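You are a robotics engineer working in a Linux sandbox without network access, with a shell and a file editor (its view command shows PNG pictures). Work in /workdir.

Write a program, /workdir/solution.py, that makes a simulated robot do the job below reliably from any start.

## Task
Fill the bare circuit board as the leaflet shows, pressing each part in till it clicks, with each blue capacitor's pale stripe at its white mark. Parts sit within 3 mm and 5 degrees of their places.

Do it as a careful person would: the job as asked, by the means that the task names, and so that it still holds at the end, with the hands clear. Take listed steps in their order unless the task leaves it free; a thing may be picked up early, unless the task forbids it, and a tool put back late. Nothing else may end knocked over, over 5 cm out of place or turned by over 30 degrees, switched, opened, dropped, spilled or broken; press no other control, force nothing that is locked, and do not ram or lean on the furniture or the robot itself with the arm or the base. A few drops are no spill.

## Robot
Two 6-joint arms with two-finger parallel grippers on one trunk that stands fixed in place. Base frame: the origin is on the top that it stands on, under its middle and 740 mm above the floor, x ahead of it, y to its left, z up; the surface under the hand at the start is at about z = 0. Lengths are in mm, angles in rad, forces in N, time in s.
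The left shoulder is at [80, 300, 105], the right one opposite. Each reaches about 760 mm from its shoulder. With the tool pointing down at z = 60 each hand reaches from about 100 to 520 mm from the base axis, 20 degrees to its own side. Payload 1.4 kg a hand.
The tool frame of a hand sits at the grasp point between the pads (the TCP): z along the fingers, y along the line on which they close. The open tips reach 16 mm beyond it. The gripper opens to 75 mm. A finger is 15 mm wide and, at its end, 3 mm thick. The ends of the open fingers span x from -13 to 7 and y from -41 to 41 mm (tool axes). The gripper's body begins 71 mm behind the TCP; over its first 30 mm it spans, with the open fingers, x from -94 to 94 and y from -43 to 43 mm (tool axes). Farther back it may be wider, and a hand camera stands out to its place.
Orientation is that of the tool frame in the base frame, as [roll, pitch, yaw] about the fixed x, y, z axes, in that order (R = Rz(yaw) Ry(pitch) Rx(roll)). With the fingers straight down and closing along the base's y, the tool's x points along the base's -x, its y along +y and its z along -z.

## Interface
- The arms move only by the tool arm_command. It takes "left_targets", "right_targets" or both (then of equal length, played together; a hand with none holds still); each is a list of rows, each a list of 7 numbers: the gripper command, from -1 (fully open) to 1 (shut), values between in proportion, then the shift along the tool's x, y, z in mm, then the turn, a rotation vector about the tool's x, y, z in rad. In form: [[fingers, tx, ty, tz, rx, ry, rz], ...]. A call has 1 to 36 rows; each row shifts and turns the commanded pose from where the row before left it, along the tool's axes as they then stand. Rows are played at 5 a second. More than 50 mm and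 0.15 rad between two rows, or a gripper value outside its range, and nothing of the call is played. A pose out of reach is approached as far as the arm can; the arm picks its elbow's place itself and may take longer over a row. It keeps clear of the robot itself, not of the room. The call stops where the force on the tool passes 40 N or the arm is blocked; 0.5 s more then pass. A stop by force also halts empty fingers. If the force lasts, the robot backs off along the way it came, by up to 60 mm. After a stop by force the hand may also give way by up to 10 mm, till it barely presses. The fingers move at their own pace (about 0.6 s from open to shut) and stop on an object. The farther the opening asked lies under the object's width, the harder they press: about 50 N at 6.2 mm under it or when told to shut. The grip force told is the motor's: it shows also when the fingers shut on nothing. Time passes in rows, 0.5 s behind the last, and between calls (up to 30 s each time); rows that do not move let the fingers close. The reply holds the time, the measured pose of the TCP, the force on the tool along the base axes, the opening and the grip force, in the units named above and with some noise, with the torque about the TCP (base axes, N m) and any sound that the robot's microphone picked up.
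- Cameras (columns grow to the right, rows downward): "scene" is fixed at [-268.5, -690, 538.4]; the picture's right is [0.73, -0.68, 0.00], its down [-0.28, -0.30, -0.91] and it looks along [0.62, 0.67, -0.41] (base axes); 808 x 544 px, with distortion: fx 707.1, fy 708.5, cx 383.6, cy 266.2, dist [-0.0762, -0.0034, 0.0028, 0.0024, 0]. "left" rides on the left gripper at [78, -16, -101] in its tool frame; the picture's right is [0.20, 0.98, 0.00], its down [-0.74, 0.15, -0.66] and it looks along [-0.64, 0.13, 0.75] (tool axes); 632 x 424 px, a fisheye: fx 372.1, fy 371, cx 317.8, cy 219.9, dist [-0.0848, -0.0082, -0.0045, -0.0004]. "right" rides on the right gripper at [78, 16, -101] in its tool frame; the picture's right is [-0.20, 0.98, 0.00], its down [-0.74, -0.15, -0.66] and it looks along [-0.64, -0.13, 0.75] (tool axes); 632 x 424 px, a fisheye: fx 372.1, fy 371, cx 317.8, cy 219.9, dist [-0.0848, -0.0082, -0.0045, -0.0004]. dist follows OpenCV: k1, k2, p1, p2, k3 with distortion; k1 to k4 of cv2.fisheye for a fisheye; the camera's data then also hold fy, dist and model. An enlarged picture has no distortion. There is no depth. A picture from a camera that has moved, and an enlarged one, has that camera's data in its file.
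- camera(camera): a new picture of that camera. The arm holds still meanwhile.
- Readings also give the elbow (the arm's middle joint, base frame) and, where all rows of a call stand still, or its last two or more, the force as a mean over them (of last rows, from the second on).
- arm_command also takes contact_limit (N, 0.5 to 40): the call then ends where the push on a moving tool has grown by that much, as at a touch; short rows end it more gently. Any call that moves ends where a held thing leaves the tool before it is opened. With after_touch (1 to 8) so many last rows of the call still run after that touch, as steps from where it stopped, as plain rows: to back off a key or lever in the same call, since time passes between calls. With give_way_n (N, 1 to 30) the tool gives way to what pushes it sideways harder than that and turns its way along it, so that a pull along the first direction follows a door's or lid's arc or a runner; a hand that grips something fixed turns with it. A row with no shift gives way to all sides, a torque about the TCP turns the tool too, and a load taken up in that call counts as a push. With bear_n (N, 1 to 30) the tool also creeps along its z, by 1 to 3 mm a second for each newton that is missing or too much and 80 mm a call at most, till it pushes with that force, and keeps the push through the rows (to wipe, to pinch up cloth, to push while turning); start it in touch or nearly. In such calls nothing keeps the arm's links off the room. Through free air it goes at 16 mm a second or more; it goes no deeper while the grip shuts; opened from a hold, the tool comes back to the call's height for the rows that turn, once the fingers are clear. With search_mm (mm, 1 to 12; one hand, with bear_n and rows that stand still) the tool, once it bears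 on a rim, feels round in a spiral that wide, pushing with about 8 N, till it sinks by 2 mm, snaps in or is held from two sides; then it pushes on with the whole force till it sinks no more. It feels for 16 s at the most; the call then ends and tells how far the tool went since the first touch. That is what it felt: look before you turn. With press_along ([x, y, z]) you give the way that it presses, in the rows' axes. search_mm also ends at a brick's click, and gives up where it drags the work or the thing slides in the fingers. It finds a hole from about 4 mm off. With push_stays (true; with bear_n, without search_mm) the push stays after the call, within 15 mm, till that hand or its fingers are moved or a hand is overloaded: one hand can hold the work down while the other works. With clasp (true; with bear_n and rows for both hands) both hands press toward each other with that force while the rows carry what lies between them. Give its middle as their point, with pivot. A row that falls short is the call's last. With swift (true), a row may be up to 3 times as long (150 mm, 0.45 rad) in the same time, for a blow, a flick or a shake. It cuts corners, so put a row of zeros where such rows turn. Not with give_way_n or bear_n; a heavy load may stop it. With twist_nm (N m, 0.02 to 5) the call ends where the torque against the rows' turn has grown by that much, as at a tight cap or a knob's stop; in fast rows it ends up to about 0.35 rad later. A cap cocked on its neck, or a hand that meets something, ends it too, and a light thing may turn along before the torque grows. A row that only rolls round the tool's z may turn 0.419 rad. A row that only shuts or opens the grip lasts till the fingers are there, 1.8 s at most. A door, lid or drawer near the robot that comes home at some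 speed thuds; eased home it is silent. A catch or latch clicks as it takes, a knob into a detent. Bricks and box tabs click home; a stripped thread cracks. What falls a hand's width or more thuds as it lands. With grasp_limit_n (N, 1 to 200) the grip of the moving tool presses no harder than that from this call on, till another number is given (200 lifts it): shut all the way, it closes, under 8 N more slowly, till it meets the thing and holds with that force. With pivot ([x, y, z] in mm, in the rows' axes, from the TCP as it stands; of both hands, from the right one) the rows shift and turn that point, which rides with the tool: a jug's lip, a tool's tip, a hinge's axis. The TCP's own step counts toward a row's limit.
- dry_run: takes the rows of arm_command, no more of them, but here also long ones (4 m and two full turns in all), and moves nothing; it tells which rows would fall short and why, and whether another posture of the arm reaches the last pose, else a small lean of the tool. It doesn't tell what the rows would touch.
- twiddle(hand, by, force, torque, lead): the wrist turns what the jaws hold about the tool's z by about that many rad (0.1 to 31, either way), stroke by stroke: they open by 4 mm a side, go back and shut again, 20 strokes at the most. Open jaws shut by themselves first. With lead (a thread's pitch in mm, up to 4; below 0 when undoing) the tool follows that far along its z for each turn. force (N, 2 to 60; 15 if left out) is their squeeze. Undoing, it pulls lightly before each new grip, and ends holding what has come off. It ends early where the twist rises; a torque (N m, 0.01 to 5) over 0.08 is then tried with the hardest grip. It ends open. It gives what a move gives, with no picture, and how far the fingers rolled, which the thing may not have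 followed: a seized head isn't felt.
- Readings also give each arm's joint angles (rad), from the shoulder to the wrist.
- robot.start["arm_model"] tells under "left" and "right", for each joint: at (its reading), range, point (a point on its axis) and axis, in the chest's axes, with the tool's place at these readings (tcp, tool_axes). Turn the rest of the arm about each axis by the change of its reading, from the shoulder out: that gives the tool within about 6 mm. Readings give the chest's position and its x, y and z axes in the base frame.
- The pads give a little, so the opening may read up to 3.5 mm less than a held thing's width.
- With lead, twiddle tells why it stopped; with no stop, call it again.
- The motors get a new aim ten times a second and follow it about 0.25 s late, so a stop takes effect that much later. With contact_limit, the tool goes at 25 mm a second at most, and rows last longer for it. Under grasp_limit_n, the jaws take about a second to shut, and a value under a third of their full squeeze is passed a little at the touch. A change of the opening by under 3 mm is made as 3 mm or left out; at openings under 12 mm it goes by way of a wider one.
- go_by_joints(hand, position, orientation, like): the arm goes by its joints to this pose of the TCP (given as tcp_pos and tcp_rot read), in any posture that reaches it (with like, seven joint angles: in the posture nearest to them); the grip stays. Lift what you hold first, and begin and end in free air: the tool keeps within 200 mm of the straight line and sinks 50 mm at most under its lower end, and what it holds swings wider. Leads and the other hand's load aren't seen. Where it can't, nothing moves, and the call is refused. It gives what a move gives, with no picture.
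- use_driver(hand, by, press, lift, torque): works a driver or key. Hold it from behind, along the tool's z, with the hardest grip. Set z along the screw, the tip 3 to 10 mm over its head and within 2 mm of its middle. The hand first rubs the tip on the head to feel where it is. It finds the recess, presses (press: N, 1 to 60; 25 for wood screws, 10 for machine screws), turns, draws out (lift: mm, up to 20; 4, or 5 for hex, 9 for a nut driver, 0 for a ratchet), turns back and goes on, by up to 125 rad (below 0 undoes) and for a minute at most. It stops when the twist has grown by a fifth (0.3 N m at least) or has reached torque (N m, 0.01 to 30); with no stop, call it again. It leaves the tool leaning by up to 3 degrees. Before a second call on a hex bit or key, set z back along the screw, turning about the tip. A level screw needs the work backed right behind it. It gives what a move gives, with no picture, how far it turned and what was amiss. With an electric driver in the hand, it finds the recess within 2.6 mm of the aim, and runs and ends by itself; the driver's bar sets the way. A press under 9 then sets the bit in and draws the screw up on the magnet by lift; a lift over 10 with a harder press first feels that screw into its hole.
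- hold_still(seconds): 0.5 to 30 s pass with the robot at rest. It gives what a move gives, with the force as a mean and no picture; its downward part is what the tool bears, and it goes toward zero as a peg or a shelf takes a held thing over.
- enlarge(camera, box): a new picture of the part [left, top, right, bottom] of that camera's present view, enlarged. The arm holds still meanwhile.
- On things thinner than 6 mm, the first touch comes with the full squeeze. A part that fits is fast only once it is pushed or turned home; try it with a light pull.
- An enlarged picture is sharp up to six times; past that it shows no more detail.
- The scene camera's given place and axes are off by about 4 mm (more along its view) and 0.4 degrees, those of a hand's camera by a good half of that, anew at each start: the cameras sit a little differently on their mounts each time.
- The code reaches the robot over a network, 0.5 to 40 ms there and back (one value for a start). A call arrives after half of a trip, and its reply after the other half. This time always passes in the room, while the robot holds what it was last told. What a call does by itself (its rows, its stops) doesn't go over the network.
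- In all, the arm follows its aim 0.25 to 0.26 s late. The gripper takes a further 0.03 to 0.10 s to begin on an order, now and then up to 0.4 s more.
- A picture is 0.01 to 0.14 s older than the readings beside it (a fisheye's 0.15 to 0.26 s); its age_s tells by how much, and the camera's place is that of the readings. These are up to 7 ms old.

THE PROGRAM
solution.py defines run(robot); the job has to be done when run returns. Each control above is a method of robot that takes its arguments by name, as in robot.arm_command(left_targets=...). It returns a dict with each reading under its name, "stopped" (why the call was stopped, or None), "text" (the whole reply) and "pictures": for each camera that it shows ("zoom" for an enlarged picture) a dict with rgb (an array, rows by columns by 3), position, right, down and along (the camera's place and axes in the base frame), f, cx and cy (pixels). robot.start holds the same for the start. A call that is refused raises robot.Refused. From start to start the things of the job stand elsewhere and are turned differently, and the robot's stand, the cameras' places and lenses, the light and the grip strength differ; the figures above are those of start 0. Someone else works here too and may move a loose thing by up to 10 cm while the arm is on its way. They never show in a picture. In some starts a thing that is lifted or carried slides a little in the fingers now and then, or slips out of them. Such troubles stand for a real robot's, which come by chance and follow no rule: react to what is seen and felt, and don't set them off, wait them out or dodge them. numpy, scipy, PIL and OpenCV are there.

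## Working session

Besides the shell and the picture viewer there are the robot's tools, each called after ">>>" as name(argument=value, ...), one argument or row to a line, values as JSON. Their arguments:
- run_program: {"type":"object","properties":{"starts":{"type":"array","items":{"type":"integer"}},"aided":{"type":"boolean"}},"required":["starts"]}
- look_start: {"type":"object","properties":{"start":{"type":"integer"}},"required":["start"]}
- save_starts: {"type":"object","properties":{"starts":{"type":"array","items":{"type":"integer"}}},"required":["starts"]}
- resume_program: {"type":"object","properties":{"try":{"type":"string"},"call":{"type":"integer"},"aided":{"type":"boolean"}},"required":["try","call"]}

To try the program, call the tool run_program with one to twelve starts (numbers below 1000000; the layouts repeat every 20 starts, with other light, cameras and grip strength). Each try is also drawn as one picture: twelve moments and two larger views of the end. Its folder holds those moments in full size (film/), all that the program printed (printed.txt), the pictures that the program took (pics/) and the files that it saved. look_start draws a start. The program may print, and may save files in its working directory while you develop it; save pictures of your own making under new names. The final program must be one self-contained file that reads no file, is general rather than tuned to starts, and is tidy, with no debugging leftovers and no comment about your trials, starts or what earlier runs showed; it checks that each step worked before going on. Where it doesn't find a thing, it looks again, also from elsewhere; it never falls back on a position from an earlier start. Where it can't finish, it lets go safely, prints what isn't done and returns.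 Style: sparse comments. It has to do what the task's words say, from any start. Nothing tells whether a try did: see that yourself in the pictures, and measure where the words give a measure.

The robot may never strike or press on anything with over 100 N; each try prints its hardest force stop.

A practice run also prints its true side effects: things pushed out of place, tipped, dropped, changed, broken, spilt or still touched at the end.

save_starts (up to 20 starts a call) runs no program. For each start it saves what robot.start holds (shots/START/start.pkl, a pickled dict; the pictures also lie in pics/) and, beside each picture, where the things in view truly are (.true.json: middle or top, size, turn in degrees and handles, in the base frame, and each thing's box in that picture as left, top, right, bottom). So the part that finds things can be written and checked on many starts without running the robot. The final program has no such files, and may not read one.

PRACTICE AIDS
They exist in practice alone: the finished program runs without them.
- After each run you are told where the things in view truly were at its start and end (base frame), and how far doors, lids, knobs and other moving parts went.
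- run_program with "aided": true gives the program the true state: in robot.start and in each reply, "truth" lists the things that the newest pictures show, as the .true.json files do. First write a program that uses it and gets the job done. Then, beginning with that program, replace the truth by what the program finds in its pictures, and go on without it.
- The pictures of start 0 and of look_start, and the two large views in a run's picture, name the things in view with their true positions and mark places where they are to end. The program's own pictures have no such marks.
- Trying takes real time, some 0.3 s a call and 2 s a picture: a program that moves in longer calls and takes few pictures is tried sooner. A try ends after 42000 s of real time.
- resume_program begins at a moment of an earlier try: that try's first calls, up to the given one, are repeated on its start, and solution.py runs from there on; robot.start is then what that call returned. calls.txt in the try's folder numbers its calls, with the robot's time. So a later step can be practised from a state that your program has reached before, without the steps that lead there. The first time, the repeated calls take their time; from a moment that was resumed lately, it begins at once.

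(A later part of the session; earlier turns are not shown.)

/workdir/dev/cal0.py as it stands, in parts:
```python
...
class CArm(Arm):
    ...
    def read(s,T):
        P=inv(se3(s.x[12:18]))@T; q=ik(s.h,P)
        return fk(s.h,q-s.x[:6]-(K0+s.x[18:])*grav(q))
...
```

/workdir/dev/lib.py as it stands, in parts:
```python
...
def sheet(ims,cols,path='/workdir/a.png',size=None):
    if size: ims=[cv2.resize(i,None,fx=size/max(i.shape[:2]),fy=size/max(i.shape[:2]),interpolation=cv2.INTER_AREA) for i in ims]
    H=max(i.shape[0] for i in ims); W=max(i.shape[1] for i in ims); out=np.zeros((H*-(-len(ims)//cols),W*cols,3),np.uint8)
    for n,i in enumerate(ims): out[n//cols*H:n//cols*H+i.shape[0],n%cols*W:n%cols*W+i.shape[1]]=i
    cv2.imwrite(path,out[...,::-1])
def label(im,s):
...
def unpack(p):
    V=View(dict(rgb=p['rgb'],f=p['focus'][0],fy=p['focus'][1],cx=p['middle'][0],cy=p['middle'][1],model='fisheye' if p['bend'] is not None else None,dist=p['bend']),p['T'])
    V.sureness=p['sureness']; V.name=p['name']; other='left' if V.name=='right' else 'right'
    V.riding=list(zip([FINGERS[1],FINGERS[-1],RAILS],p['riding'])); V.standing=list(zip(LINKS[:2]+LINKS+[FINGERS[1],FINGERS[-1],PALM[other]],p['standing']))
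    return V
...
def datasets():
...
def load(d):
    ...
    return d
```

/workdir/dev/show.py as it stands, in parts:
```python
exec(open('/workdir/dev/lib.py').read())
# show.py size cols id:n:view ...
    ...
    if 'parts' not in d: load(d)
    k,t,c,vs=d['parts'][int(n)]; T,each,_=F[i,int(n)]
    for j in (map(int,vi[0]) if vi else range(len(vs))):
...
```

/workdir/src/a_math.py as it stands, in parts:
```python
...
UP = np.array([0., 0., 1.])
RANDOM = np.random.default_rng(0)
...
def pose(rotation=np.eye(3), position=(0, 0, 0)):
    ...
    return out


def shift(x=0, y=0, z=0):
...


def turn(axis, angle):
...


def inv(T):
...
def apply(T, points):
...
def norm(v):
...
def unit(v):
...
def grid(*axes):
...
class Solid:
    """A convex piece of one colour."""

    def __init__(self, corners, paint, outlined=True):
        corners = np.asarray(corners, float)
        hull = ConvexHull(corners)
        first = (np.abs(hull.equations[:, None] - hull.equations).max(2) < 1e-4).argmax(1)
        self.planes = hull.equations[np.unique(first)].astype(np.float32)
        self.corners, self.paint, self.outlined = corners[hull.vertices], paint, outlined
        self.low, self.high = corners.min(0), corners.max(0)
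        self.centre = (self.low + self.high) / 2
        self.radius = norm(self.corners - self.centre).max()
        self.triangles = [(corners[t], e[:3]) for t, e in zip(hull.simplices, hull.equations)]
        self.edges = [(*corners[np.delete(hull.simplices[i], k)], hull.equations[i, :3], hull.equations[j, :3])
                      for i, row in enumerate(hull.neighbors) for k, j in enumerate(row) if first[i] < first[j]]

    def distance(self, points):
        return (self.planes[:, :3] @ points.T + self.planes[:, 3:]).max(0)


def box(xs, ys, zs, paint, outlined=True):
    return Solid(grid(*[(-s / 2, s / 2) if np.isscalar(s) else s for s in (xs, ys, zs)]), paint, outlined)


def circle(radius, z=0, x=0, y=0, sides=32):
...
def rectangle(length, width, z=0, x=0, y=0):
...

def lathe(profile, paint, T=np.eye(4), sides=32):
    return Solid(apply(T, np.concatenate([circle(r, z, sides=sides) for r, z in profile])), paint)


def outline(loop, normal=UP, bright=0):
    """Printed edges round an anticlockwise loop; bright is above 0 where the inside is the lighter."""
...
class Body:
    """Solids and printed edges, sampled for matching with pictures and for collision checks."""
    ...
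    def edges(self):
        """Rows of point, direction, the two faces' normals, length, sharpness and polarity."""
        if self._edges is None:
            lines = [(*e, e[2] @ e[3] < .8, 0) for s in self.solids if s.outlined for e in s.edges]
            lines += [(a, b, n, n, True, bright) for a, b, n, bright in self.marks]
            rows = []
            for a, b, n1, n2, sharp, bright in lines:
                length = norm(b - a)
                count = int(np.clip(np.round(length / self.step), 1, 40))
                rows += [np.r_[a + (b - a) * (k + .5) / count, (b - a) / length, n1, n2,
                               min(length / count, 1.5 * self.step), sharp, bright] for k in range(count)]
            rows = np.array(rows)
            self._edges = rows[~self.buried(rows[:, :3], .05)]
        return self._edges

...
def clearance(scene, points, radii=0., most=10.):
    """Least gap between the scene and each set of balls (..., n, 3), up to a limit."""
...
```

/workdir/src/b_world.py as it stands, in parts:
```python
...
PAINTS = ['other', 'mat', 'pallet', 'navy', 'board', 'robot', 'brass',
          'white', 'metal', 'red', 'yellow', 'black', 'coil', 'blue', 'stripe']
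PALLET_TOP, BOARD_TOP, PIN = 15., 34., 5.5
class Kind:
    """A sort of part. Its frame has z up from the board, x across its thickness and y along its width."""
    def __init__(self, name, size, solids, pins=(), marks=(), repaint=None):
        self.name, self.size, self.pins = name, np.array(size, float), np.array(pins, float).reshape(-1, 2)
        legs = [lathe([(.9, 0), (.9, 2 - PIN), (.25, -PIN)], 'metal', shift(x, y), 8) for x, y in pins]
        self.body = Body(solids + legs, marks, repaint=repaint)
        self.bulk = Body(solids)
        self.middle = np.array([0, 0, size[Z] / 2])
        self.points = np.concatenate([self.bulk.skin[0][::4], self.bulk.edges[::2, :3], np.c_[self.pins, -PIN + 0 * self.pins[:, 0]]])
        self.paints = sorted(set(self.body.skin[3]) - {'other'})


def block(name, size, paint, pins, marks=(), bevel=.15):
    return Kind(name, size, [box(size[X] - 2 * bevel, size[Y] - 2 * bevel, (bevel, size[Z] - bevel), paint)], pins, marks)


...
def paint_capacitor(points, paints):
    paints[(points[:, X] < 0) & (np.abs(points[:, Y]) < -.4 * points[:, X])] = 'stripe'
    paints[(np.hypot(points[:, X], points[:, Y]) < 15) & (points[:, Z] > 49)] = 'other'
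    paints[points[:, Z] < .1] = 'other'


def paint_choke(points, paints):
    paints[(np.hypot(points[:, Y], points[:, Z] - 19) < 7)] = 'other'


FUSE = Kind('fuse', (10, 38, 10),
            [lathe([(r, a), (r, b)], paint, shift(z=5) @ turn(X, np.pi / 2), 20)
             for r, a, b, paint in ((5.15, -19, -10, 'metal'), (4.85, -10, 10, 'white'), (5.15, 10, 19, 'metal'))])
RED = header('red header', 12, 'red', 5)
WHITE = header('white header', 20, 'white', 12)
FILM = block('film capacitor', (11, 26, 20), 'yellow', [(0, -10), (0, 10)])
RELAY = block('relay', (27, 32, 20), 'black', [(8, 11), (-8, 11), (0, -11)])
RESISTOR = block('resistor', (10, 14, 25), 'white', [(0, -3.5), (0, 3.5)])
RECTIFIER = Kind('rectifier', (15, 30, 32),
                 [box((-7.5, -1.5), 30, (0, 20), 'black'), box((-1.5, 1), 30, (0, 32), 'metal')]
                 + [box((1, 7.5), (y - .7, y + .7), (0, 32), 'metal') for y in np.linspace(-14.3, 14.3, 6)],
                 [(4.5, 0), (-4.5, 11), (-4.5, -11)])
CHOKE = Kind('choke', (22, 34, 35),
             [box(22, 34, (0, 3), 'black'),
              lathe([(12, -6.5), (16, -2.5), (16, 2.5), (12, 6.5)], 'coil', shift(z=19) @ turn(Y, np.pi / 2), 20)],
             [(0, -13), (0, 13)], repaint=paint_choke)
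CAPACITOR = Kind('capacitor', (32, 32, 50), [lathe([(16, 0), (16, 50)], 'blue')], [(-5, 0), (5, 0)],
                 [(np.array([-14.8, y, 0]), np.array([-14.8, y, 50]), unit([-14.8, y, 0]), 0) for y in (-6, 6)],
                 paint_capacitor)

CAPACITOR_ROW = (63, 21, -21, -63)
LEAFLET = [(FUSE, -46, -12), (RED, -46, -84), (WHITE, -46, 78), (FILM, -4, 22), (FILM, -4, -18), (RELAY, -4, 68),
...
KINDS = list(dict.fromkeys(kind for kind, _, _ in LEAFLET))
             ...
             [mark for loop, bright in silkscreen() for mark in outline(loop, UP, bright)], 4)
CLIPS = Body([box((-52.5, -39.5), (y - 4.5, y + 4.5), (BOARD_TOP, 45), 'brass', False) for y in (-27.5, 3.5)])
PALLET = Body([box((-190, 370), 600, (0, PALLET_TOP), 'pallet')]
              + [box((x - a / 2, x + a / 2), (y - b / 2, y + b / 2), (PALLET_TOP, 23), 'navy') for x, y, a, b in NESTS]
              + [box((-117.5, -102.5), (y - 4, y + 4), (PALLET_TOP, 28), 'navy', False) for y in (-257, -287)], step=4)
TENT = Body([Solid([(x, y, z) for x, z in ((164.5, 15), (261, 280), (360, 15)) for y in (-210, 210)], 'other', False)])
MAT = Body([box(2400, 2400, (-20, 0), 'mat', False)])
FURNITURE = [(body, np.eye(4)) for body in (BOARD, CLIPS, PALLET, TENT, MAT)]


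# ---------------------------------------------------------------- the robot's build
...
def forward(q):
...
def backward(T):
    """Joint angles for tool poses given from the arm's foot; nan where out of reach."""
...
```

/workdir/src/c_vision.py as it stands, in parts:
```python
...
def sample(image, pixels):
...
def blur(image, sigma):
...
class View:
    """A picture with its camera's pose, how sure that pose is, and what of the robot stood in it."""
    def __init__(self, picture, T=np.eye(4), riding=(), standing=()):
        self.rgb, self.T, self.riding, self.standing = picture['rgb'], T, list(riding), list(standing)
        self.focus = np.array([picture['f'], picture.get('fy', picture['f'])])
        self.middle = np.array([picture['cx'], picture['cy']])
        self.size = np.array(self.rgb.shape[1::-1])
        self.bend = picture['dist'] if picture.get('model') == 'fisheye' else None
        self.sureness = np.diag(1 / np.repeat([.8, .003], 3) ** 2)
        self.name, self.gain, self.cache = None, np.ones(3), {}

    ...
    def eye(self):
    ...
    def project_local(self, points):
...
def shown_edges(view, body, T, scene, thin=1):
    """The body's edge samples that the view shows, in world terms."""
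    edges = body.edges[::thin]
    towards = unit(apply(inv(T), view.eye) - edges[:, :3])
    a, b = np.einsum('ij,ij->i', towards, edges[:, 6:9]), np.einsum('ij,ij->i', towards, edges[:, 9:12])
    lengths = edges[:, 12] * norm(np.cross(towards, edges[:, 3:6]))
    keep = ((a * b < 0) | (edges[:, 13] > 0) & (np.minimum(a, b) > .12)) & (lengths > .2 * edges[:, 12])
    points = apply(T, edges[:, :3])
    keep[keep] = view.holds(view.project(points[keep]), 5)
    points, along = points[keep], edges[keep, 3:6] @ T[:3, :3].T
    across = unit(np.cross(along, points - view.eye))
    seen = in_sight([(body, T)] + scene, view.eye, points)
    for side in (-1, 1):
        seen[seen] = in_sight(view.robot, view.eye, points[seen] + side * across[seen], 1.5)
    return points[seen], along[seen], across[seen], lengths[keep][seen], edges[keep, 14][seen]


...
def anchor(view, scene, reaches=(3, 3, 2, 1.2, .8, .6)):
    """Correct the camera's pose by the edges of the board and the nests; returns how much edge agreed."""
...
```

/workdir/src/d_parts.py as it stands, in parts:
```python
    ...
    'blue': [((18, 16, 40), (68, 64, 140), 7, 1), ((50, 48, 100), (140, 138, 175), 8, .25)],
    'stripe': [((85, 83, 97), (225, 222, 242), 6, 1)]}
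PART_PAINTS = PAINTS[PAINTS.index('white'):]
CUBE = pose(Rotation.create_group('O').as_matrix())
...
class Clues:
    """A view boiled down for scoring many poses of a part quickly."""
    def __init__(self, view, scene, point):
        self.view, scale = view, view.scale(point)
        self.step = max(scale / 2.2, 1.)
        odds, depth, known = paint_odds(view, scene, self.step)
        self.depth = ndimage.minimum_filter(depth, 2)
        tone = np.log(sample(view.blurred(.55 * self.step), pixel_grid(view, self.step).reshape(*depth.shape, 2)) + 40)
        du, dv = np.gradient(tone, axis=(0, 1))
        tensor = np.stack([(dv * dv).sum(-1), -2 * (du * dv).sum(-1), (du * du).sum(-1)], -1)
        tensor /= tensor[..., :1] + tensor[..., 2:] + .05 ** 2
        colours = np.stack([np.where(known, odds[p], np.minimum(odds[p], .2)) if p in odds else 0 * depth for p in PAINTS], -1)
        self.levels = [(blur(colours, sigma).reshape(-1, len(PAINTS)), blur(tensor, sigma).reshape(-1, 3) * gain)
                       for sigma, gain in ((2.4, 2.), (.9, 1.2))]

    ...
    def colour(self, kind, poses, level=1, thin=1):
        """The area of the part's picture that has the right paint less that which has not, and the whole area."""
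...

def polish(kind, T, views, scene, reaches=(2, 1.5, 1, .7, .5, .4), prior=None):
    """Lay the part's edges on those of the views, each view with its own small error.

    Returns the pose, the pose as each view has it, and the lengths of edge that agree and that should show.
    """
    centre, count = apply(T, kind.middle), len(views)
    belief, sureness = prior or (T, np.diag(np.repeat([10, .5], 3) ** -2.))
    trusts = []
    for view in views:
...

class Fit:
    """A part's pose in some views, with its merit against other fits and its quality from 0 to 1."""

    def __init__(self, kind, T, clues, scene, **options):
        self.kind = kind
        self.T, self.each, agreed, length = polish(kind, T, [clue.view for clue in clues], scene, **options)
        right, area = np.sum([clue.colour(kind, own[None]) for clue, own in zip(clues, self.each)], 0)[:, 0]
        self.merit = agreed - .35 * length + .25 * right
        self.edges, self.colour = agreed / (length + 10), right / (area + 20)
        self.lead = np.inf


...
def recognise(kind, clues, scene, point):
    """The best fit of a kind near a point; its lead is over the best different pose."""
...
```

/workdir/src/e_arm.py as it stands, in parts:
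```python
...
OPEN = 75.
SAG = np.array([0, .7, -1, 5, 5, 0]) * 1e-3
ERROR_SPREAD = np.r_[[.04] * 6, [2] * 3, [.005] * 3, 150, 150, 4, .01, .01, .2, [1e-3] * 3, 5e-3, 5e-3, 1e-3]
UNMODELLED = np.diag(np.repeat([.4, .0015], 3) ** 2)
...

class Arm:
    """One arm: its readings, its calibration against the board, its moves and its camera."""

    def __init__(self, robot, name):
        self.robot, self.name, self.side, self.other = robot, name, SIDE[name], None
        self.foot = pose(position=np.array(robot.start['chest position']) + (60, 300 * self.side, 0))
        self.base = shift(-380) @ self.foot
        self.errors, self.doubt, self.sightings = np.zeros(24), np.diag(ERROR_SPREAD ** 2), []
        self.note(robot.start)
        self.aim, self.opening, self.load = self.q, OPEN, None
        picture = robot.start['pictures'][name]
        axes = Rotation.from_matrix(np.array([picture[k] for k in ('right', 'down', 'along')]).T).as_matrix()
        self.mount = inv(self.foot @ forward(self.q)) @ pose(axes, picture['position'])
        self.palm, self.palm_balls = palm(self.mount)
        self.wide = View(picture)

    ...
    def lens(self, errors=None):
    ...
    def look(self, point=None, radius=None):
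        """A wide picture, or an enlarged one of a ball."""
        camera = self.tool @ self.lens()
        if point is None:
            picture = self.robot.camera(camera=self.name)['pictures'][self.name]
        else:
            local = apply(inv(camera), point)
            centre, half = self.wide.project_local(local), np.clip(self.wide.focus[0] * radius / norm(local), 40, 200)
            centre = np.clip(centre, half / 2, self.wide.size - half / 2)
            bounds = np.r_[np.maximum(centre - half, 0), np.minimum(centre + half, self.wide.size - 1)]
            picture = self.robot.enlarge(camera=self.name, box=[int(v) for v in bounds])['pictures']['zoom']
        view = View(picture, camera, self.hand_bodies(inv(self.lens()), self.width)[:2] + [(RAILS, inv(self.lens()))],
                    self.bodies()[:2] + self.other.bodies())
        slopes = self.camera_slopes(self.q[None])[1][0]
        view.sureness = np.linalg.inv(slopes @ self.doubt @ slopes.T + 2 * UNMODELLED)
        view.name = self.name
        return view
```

```bash
cd /workdir && python3 - <<'E'
def sub(f,*pairs):
    s=open(f).read()
    for a,b in zip(pairs[::2],pairs[1::2]):
        assert s.count(a)==1,(f,a,s.count(a)); s=s.replace(a,b)
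    open(f,'w').write(s)
open('dev/sub.py','w').write('''def sub(f,*pairs):
    s=open(f).read()
    for a,b in zip(pairs[::2],pairs[1::2]):
        assert s.count(a)==1,(f,a,s.count(a)); s=s.replace(a,b)
    open(f,'w').write(s)
''')
sub('src/c_vision.py',"""        self.middle = np.array([picture['cx'], picture['cy']])
        self.size = np.array(self.rgb.shape[1::-1])
        self.bend = picture['dist'] if picture.get('model') == 'fisheye' else None
""","""        self.size = np.array(self.rgb.shape[1::-1])
        self.bend = picture['dist'] if picture.get('model') == 'fisheye' else None
        self.middle = np.array([picture['cx'], picture['cy']]) - (.5 if self.bend is None else .85)
""")
sub('dev/lib.py',"V.sureness=p['sureness'];","V.middle=p['middle']+(0 if p['bend'] is not None or 'new' in p else np.array([.6,1.5])*p['focus']/372/1.1); V.sureness=p['sureness'];")
sub('src/b_world.py',"""    paints[(np.hypot(points[:, X], points[:, Y]) < 15) & (points[:, Z] > 49)] = 'other'
    paints[points[:, Z] < .1] = 'other'
""","""    paints[points[:, Z] < .3] = 'blue'
    paints[(np.hypot(points[:, X], points[:, Y]) < 11.5) & (points[:, Z] > 49)] = 'black'
    paints[points[:, Z] < 0] = 'metal'
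""",
"""[lathe([(16, 0), (16, 50)], 'blue')], [(-5, 0), (5, 0)],
                 [(np.array([-14.8, y, 0]), np.array([-14.8, y, 50]), unit([-14.8, y, 0]), 0) for y in (-6, 6)],
                 paint_capacitor)""","""[lathe([(16, .2), (16, 49), (15.65, 49.65), (15, 50)], 'blue')], [(-5, 0), (5, 0)],
                 [(np.array([-15.1, y, 0]), np.array([-15.1, y, 49]), unit([-15.1, y, 0]), 0) for y in (-5.6, 5.6)]
                 + outline(circle(11.5, 50)), paint_capacitor)""",
"""              lathe([(12, -6.5), (16, -2.5), (16, 2.5), (12, 6.5)], 'coil', shift(z=19) @ turn(Y, np.pi / 2), 20)],""",
"""              lathe([(10.5 + 6 * np.cos(a), 6.5 * np.sin(a)) for a in np.linspace(-1.5, 1.5, 6)], 'coil',
                    shift(z=19) @ turn(Y, np.pi / 2), 16, .25)],""",
"[box(22, 34, (0, 3), 'black'),","[box(21.8, 33.8, (.1, 2.9), 'black'),",
"(np.hypot(points[:, Y], points[:, Z] - 19) < 7)","np.hypot(points[:, Y], points[:, Z] - 19) < 6",
"(y - b / 2, y + b / 2), (PALLET_TOP, 23), 'navy')","(y - b / 2, y + b / 2), (PALLET_TOP + .7, 23), 'navy')",
)
sub('src/a_math.py',"def __init__(self, corners, paint, outlined=True):","def __init__(self, corners, paint, outlined=1.):",
'"""A convex piece of one colour."""','"""A convex piece of one colour; outlined is how much its edges count in a picture."""',
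"def box(xs, ys, zs, paint, outlined=True):","def box(xs, ys, zs, paint, outlined=1.):",
"T=np.eye(4), sides=32):\n    return Solid(apply(T, np.concatenate([circle(r, z, sides=sides) for r, z in profile])), paint)","T=np.eye(4), sides=32, outlined=1.):\n    return Solid(apply(T, np.concatenate([circle(r, z, sides=sides) for r, z in profile])), paint, outlined)",
"(*e, e[2] @ e[3] < .8, 0) for s in","(*e, e[2] @ e[3] < .7, 0, s.outlined) for s in",
"(a, b, n, n, True, bright) for a","(a, b, n, n, True, bright, 1) for a",
"for a, b, n1, n2, sharp, bright in lines:","for a, b, n1, n2, sharp, bright, weight in lines:",
"min(length / count, 1.5 * self.step), sharp","weight * min(length / count, 1.5 * self.step), sharp")
sub('src/e_arm.py','''        camera = self.tool @ self.lens()
        if point is None:''','''        if point is None:''',
"local = apply(inv(camera), point)","local = apply(inv(self.tool @ self.lens()), point)",
"        view = View(picture, camera, self.hand_bodies","        self.q = backward(inv(self.foot) @ told_pose(picture) @ inv(self.mount))\n        view = View(picture, self.tool @ self.lens(), self.hand_bodies",
"""        axes = Rotation.from_matrix(np.array([picture[k] for k in ('right', 'down', 'along')]).T).as_matrix()
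        self.mount = inv(self.foot @ forward(self.q)) @ pose(axes, picture['position'])
""","""        self.mount = inv(self.foot @ forward(self.q)) @ told_pose(picture)
""",
"class Arm:\n","""def told_pose(picture):
    return pose(Rotation.from_matrix(np.array([picture[k] for k in ('right', 'down', 'along')]).T).as_matrix(), picture['position'])


class Arm:
""","[2] * 3, [.005] * 3","[2.5] * 3, [.005] * 3",
"SAG = np.array([0, .7, -1, 5, 5, 0])","SAG = np.array([0, .8, -.6, 7, 8, 0])","[1e-3] * 3, 5e-3, 5e-3, 1e-3]","[5e-4] * 3, 2e-3, 3e-3, 1e-3]")
sub('src/d_parts.py',"reaches=(2, 1.5, 1, .7, .5, .4)","reaches=(2.5, 2, 1.5, 1, .7, .5)",
"""        self.merit = agreed - .35 * length + .25 * right
""","""        self.merit = agreed - .35 * length + .25 * right - 15 * unlikely(kind, self.T) * resting
""","def __init__(self, kind, T, clues, scene, **options):","def __init__(self, kind, T, clues, scene, resting=True, **options):",
"class Fit:","""def unlikely(kind, T):
    \"\"\"By how much a part lying at this pose would reach into the furniture.\"\"\"
    points = apply(T, kind.points)
    depth = -min(clearance(FURNITURE[:1] + FURNITURE[2:], points[:len(points) - len(kind.pins)], 0, 1), clearance(GROUND, points, 0, 1))
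    return max(depth - 1.5, 0)


class Fit:""")
sub('src/b_world.py',"CLIPS, PALLET, TENT, MAT)]\n","CLIPS, PALLET, TENT, MAT)]\nGROUND = [(Body(PALLET.solids[:1] + MAT.solids), np.eye(4))]\n")
E
sed -i "s/'brass', False)/'brass', 0)/; s/'navy', False)/'navy', 0)/; s/'other', False)/'other', 0)/; s/'mat', False)/'mat', 0)/" src/b_world.py
cat > dev/fitall.py <<'E'
exec(open('/workdir/dev/lib.py').read())
cv2.setNumThreads(1)
import multiprocessing as mp
only=sys.argv[1:]
def job(d):
    load(d); out={}; S=''
    for n,(k,t,c,vs) in enumerate(d['parts']):
        if not vs or only and not any(o in k.name for o in only): continue
        scene=FURNITURE
        for v in vs: anchor(v,scene,(2,1.5,1,.7))
        t0=time.process_time(); p=c+RANDOM.normal(0,2,3); clues=[Clues(v,scene,p) for v in vs]; f=recognise(k,clues,scene,p)
        mid=apply(f.T,k.body.centre); tilt=np.degrees(np.arccos(f.T[2,2])); bad=norm(mid-c)>2 or (k is not FUSE and abs(tilt-t['tilt'])>3)
        out[d['id'],n]=f.T,[inv(v.T)@e for v,e in zip(vs,f.each)],bad,mid-c,f.edges,f.colour,f.lead,k.name
        if bad or f.lead<15 or only: S+=f"{d['id']} {n} {k.name[:9]} {len(vs)} {mid-c} {round(tilt)} {t['tilt']} "+'e%.2f c%.2f lead %.0f t%.1f'%(f.edges,f.colour,f.lead,time.process_time()-t0)+' BAD'*int(bad)+'\n'
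    return out,S
out={}
for o,S in mp.get_context('fork').Pool(2).map(job,list(datasets()),1): out.update(o); print(S,end='')
for k in KINDS:
    r=[v for v in out.values() if v[7]==k.name and not v[2]]
    if r: print(k.name,len(r),'bias',np.mean([v[3] for v in r],0),'e',np.percentile([v[4] for v in r],[0,50]),'c',np.percentile([v[5] for v in r],[0,50]))
pickle.dump(out,open('/workdir/dev/fits.pkl','wb'))
E
sed -i 's/T,each,_=F\[i,int(n)\]/T,each,*_=F[i,int(n)]; each=[v.T@e for v,e in zip(vs,each)]/' dev/show.py
OMP_NUM_THREADS=1 python3 dev/fitall.py
```

```text
121 5 relay 3 [0.13 0.77 6.01] 180 0 e0.50 c0.62 lead 25 t1.0 BAD
121 10 capacitor 3 [-0.01 -0.07  5.42] 180 0 e0.40 c0.17 lead 22 t1.3 BAD
121 12 capacitor 3 [-0.05 -0.05  0.76] 0 0 e0.46 c0.10 lead 14 t1.3
28 5 resistor 1 [-0.53  3.49 -0.64] 89 90 e0.61 c0.35 lead 2 t0.2 BAD
28 6 resistor 3 [-0.81  0.39  1.81] 90 90 e0.53 c0.46 lead 32 t0.6 BAD
28 7 rectifier 3 [ 1.18 -3.64 -3.43] 50 129 e0.42 c0.38 lead 63 t1.1 BAD
50 9 choke 3 [ 1.72 -1.39 -2.25] 98 97 e0.28 c0.21 lead 371 t0.8 BAD
97 12 capacitor 3 [0.19 0.34 0.25] 89 90 e0.56 c0.63 lead 5 t1.2
97 13 capacitor 3 [1.99 5.01 0.82] 90 90 e0.44 c0.60 lead 8 t1.3 BAD
fuse 6 bias [ 0.01 -0.14  0.92] e [0.4  0.51] c [0.51 0.56]
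red header 5 bias [-0.13  0.05  0.67] e [0.7  0.82] c [0.63 0.67]
white header 5 bias [ 0.12 -0.08  0.67] e [0.69 0.72] c [0.42 0.64]
film capacitor 12 bias [ 0.09 -0.24  0.15] e [0.48 0.66] c [0.51 0.74]
relay 5 bias [-0.42 -0.67  0.74] e [0.51 0.57] c [0.27 0.54]
resistor 10 bias [-0.18  0.23  0.75] e [0.48 0.62] c [0.4  0.56]
rectifier 5 bias [-0.09  0.02  0.02] e [0.49 0.59] c [0.65 0.7 ]
choke 5 bias [-0.18  0.16  0.22] e [0.35 0.38] c [0.43 0.53]
capacitor 22 bias [-0.15  0.09  0.65] e [0.4  0.54] c [0.08 0.68]
```

```bash
cd /workdir && python3 dev/show.py 260 6 121:5 121:10 28:7 50:9 97:13 97:12 28:5 28:6:01 121:12
```

```text
(no output)
```

View /workdir/a.png

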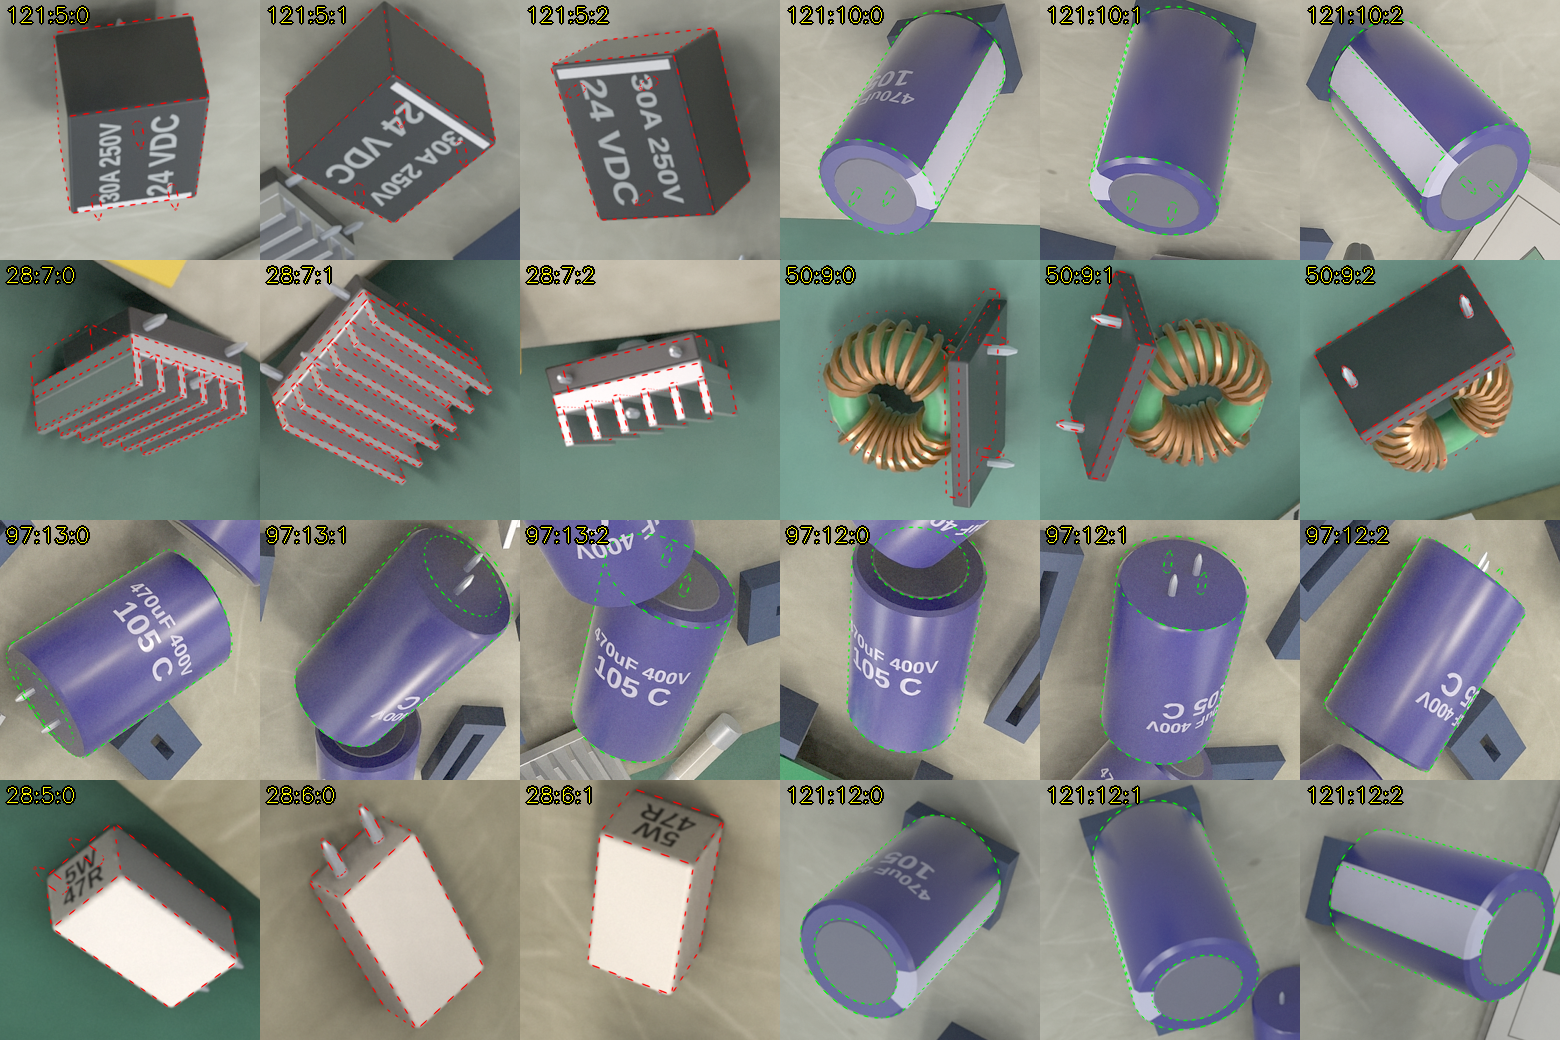

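```bash
cd /workdir && cat > dev/tex.py <<'E'
exec(open('/workdir/dev/lib.py').read())
F=pickle.load(open('/workdir/dev/fits.pkl','rb')); D={d['id']:load(d) for d in datasets()}; ims=[]
def face(k,P,N,title):
    acc=np.zeros(P.shape); W=np.zeros(P.shape[:2])+1e-6
    for (i,n),(T,each,bad,*r) in F.items():
        kk,t,c,vs=D[i]['parts'][n]
        if kk is not k or bad or r[3]<30: continue
        for V,e in zip(vs,each):
            L=apply(e,P); w=np.maximum(-(unit(L)*(N@e[:3,:3].T)).sum(-1)-.25,0)**2
            acc+=w[...,None]*sample(np.float32(V.rgb),V.project_local(L))*V.gain; W+=w
    im=np.uint8(255*np.clip(acc/W[...,None]/255,0,1)**.6)
    for g in range(0,max(im.shape),40): im[g:g+1,::4]=(255,0,0); im[::4,g:g+1]=(255,0,0)
    ims.append(label(im,title))
r=lambda a,b:np.arange(a,b,.125)
def top(k,z,a=15,b=20): P=grid(r(-a,a),r(-b,b),[z]).reshape(16*a,16*b,3); face(k,P,UP,k.name[:5]+' top x down y right')
for k in (RELAY,FILM,RESISTOR,WHITE,RED): top(k,k.size[2])
top(RECTIFIER,32)
for x,n in((-7.5,-1),(7.5,1)): P=grid([x],r(-20,20),r(-5,35)).reshape(320,320,3); face(RECTIFIER,P,np.array([n,0,0]),'rect y down z right')
P=grid(r(-15,15),[15],r(-5,35)).reshape(240,320,3); face(RECTIFIER,P,np.array([0,1,0]),'rect x down z right')
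P=grid(r(-15,15),r(-20,20),[0]).reshape(240,320,3); face(RECTIFIER,P,-UP,'rect bottom')
for a0 in (0,-180):
    G=grid(np.radians(np.arange(a0,a0+180,.5)),r(0,50)).reshape(360,400,2); N=np.stack([np.cos(G[...,0]),np.sin(G[...,0]),0*G[...,0]],-1)
    face(CAPACITOR,16*N+G[...,1:]*UP,N,f'cap {a0}+20/line')
sheet(ims,4)
E
python3 dev/tex.py
```

```text
(no output)
```

View /workdir/a.png

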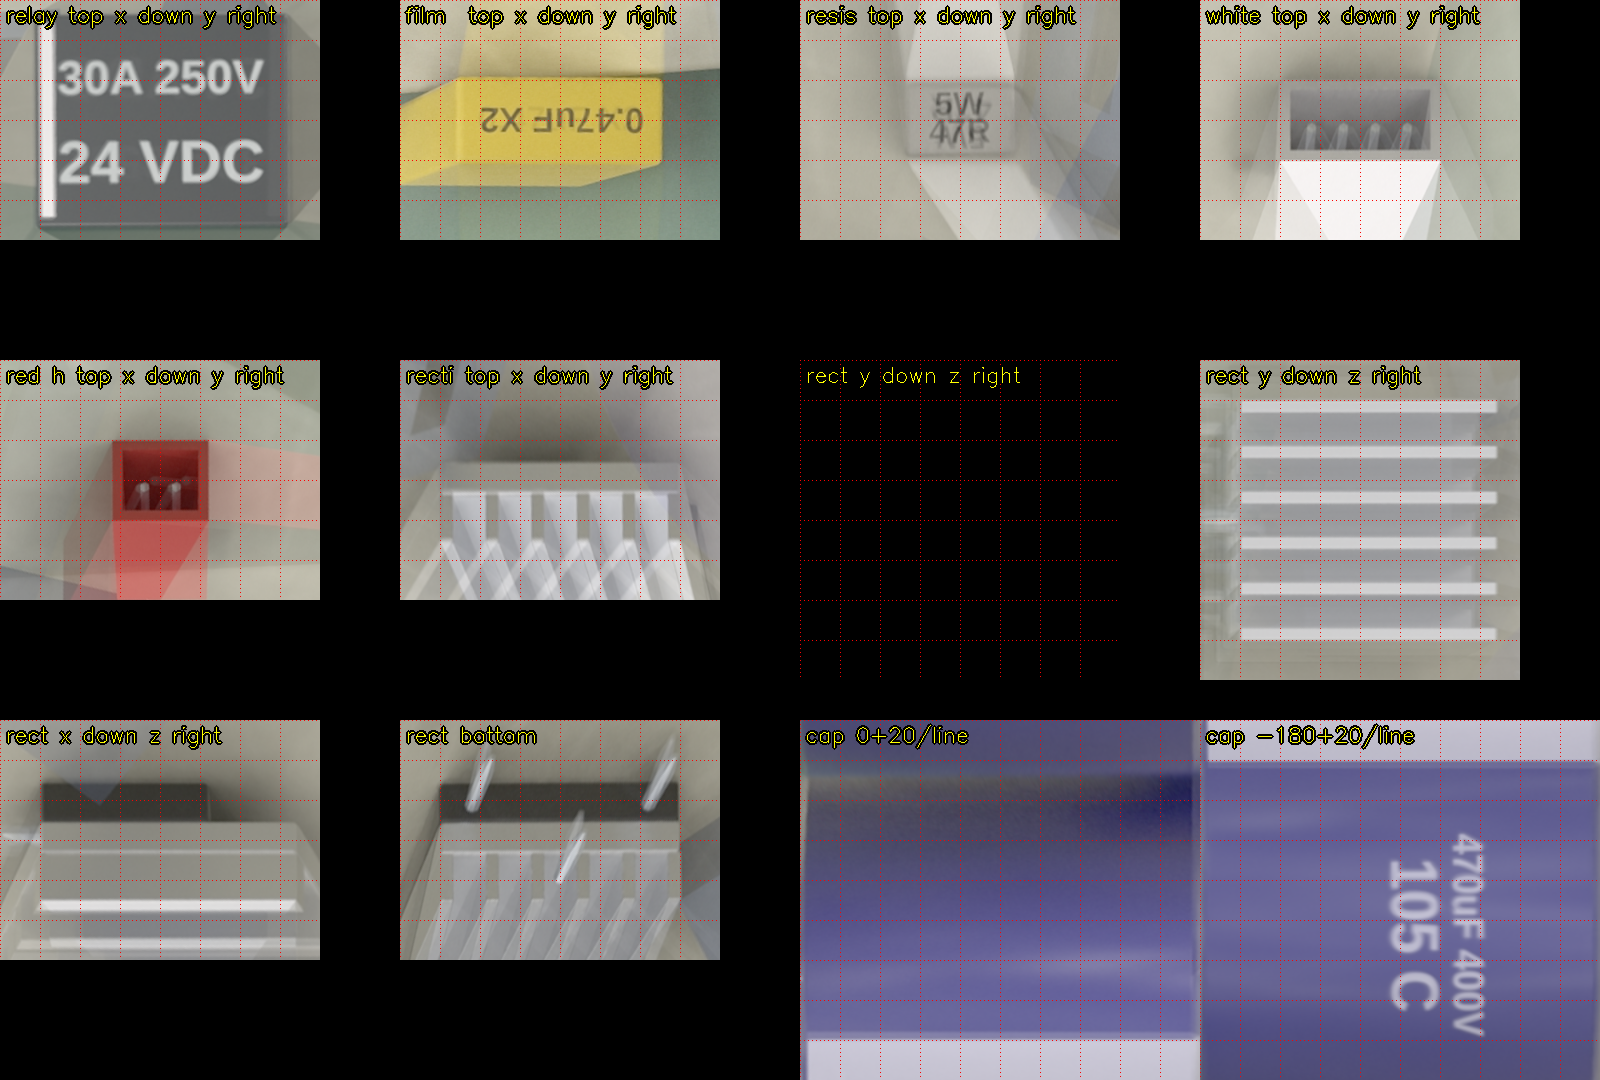

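```bash
cd /workdir && python3 - <<'E'
exec(open('dev/sub.py').read())
s=open('src/b_world.py').read()
a=s.index("def block("); b=s.index("CAPACITOR_ROW = ")
s=s[:a]+'''def block(name, size, paint, pins, marks=(), lettering=(0, 0), bevel=.15):
    def repaint(points, paints):
        paints[(points[:, Z] > size[Z] - .5) & (np.abs(points[:, :2]) < lettering).all(1)] = 'print'

    return Kind(name, size, [box(size[X] - 2 * bevel, size[Y] - 2 * bevel, (bevel, size[Z] - bevel), paint)], pins, marks, repaint)


def header(name, width, paint, pitch):
    return block(name, (10, width, 13), paint, [(0, -pitch / 2), (0, pitch / 2)], outline(rectangle(7.6, width - 2.4, 13)), bevel=0)


def paint_capacitor(points, paints):
    x, y, z = points.T
    around = np.degrees(np.arctan2(y, x))
    paints[(np.abs(around) > 160) & (z > .3)] = 'stripe'
    paints[(np.abs(around + 72) < 45) & (np.abs(z - 30) < 6)] = 'print'
    paints[(np.hypot(x, y) < 11.5) & (z > 49)] = 'grey'


def paint_choke(points, paints):
    paints[np.hypot(points[:, Y], points[:, Z] - 19) < 6] = 'other'


FUSE = Kind('fuse', (10.3, 38, 10),
            [lathe([(r, a), (r, b)], paint, shift(z=5) @ turn(X, np.pi / 2), 20)
             for r, a, b, paint in ((5.15, -19, -10, 'metal'), (4.85, -10, 10, 'white'), (5.15, 10, 19, 'metal'))])
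RED = header('red header', 12, 'red', 5)
WHITE = header('white header', 20, 'white', 12)
FILM = block('film capacitor', (11, 26, 20), 'yellow', [(0, -10), (0, 10)], lettering=(2, 10.5))
RELAY = block('relay', (27, 32, 20), 'black', [(8, 11), (-8, 11), (0, -11)],
              outline(rectangle(24, 1.8, 19.9, y=-14), bright=.9), (8, 13))
RESISTOR = block('resistor', (10, 14, 25), 'white', [(0, -3.5), (0, 3.5)], lettering=(3.8, 4.2))
RECTIFIER = Kind('rectifier', (15, 30, 32),
                 [box((-7.2, -2.3), 29.8, (0, 21), 'black'), box((-2.3, 1.5), 30, (0, 32), 'metal')]
                 + [box((1.5, 7.5), (y - .75, y + .75), (0, 32), 'metal', .4) for y in np.linspace(-14.25, 14.25, 6)],
                 [(4.5, 0), (-4.5, 11), (-4.5, -11)])
CHOKE = Kind('choke', (22, 34, 35),
             [box(21.8, 33.8, (.1, 2.9), 'black'),
              lathe([(10.5 + 6 * np.cos(a), 6.5 * np.sin(a)) for a in np.linspace(-1.5, 1.5, 6)], 'coil',
                    shift(z=19) @ turn(Y, np.pi / 2), 16, .25)],
             [(0, -13), (0, 13)], repaint=paint_choke)
CAPACITOR = Kind('capacitor', (32, 32, 50), [lathe([(16, .2), (16, 49), (15.65, 49.65), (15, 50)], 'blue')], [(-5, 0), (5, 0)],
                 [(np.array([-15.1, y, 24.5 - 4.4 * y]), np.array([-15.1, y, 24.5 + 4.4 * y]), unit([-15.1, y, 0]), 5.5)
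                  for y in (-5.5, 5.5)] + outline(circle(11.5, 50)), paint_capacitor)

'''+s[b:]
open('src/b_world.py','w').write(s)
sub('src/b_world.py',"'blue', 'stripe']","'blue', 'stripe', 'grey', 'print']","shift(x, y), 8) for x, y in pins]","shift(x, y), 8, 1.6) for x, y in pins]",
"- {'other'})","- {'other', 'grey', 'print'})")
sub('src/d_parts.py',"(225, 222, 242), 6, 1)]}\nPART_PAINTS = PAINTS[PAINTS.index('white'):]","(225, 222, 242), 6, 1)],\n    'grey': [((20, 20, 21), (170, 172, 178), 4, 1)]}\nPART_PAINTS = PAINTS[PAINTS.index('white'):-1]",
"        colours = np.stack([np.where(known","        odds['print'] = 5 * (blur(tensor[..., 0] + tensor[..., 2], 1.5) - .45)\n        colours = np.stack([np.where(known",
"""would reach into the furniture.\"\"\"""","""would reach into the furniture, or float above it.\"\"\"""",
"    return max(depth - 1.5, 0)","    return max(depth - 1.5, clearance(FURNITURE, points, 0, 8) - 1.5, 0)")
sub('src/c_vision.py',"    keep = ((a * b < 0) | (edges[:, 13] > 0) & (np.minimum(a, b) > .12)) & (lengths > .2 * edges[:, 12])\n",
"    lengths = lengths * np.where(a * b < 0, 1, edges[:, 13] * np.clip(4 * np.minimum(a, b) - .2, 0, 1))\n    keep = lengths > .2 * edges[:, 12]\n")
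E
grep -n "bright" src/c_vision.py | head -20; OMP_NUM_THREADS=1 python3 dev/fitall.py;  python3 dev/show.py 260 6 121:5 5:5 28:4 50:5 72:5 97:5
```

```text
90:def match_edges(view, points, along, across, lengths, bright, reach):
101:    strength = np.where(bright[:, None] == 0, norm(change), np.maximum(change.sum(-1) * np.sign(bright)[:, None], 0) / 1.7)
110:    smear = np.sign(bright) * np.hypot(bright, np.hypot(1 / norm(side), 1.2 * step)) - bright
154:    for loop, bright in silkscreen():
155:        cv2.fillPoly(print_, [np.int32((loop[:, 1::-1] + (95, 65)) * 8)], int(bright > 0))
121 9 choke 3 [ 0.05 -0.53  0.78] 100 97 e0.35 c0.54 lead 467 t0.8 BAD
28 5 resistor 1 [-0.43 -2.2  -0.58] 91 90 e0.70 c0.45 lead 19 t0.2 BAD
28 6 resistor 3 [-0.81  0.37  1.81] 90 90 e0.52 c0.52 lead 61 t0.6 BAD
50 9 choke 3 [ 1.88 -0.95 -2.85] 99 97 e0.33 c0.19 lead 408 t0.8 BAD
97 5 relay 3 [-0.07 -1.2   0.7 ] 90 90 e0.58 c0.36 lead 4 t0.9
fuse 6 bias [-0.02 -0.18  0.9 ] e [0.43 0.53] c [0.5  0.53]
red header 5 bias [-0.13  0.04  0.67] e [0.68 0.8 ] c [0.61 0.68]
white header 5 bias [ 0.12 -0.07  0.67] e [0.65 0.72] c [0.42 0.64]
film capacitor 12 bias [ 0.1  -0.22  0.14] e [0.51 0.64] c [0.53 0.76]
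relay 6 bias [-0.31 -0.39  0.66] e [0.55 0.59] c [0.36 0.66]
resistor 10 bias [-0.17  0.24  0.74] e [0.43 0.62] c [0.44 0.61]
rectifier 6 bias [0.05 0.05 0.29] e [0.62 0.68] c [0.37 0.66]
choke 4 bias [-0.08  0.48  0.34] e [0.28 0.42] c [0.43 0.52]
capacitor 24 bias [-0.11  0.08  0.63] e [0.37 0.46] c [0.28 0.76]
```

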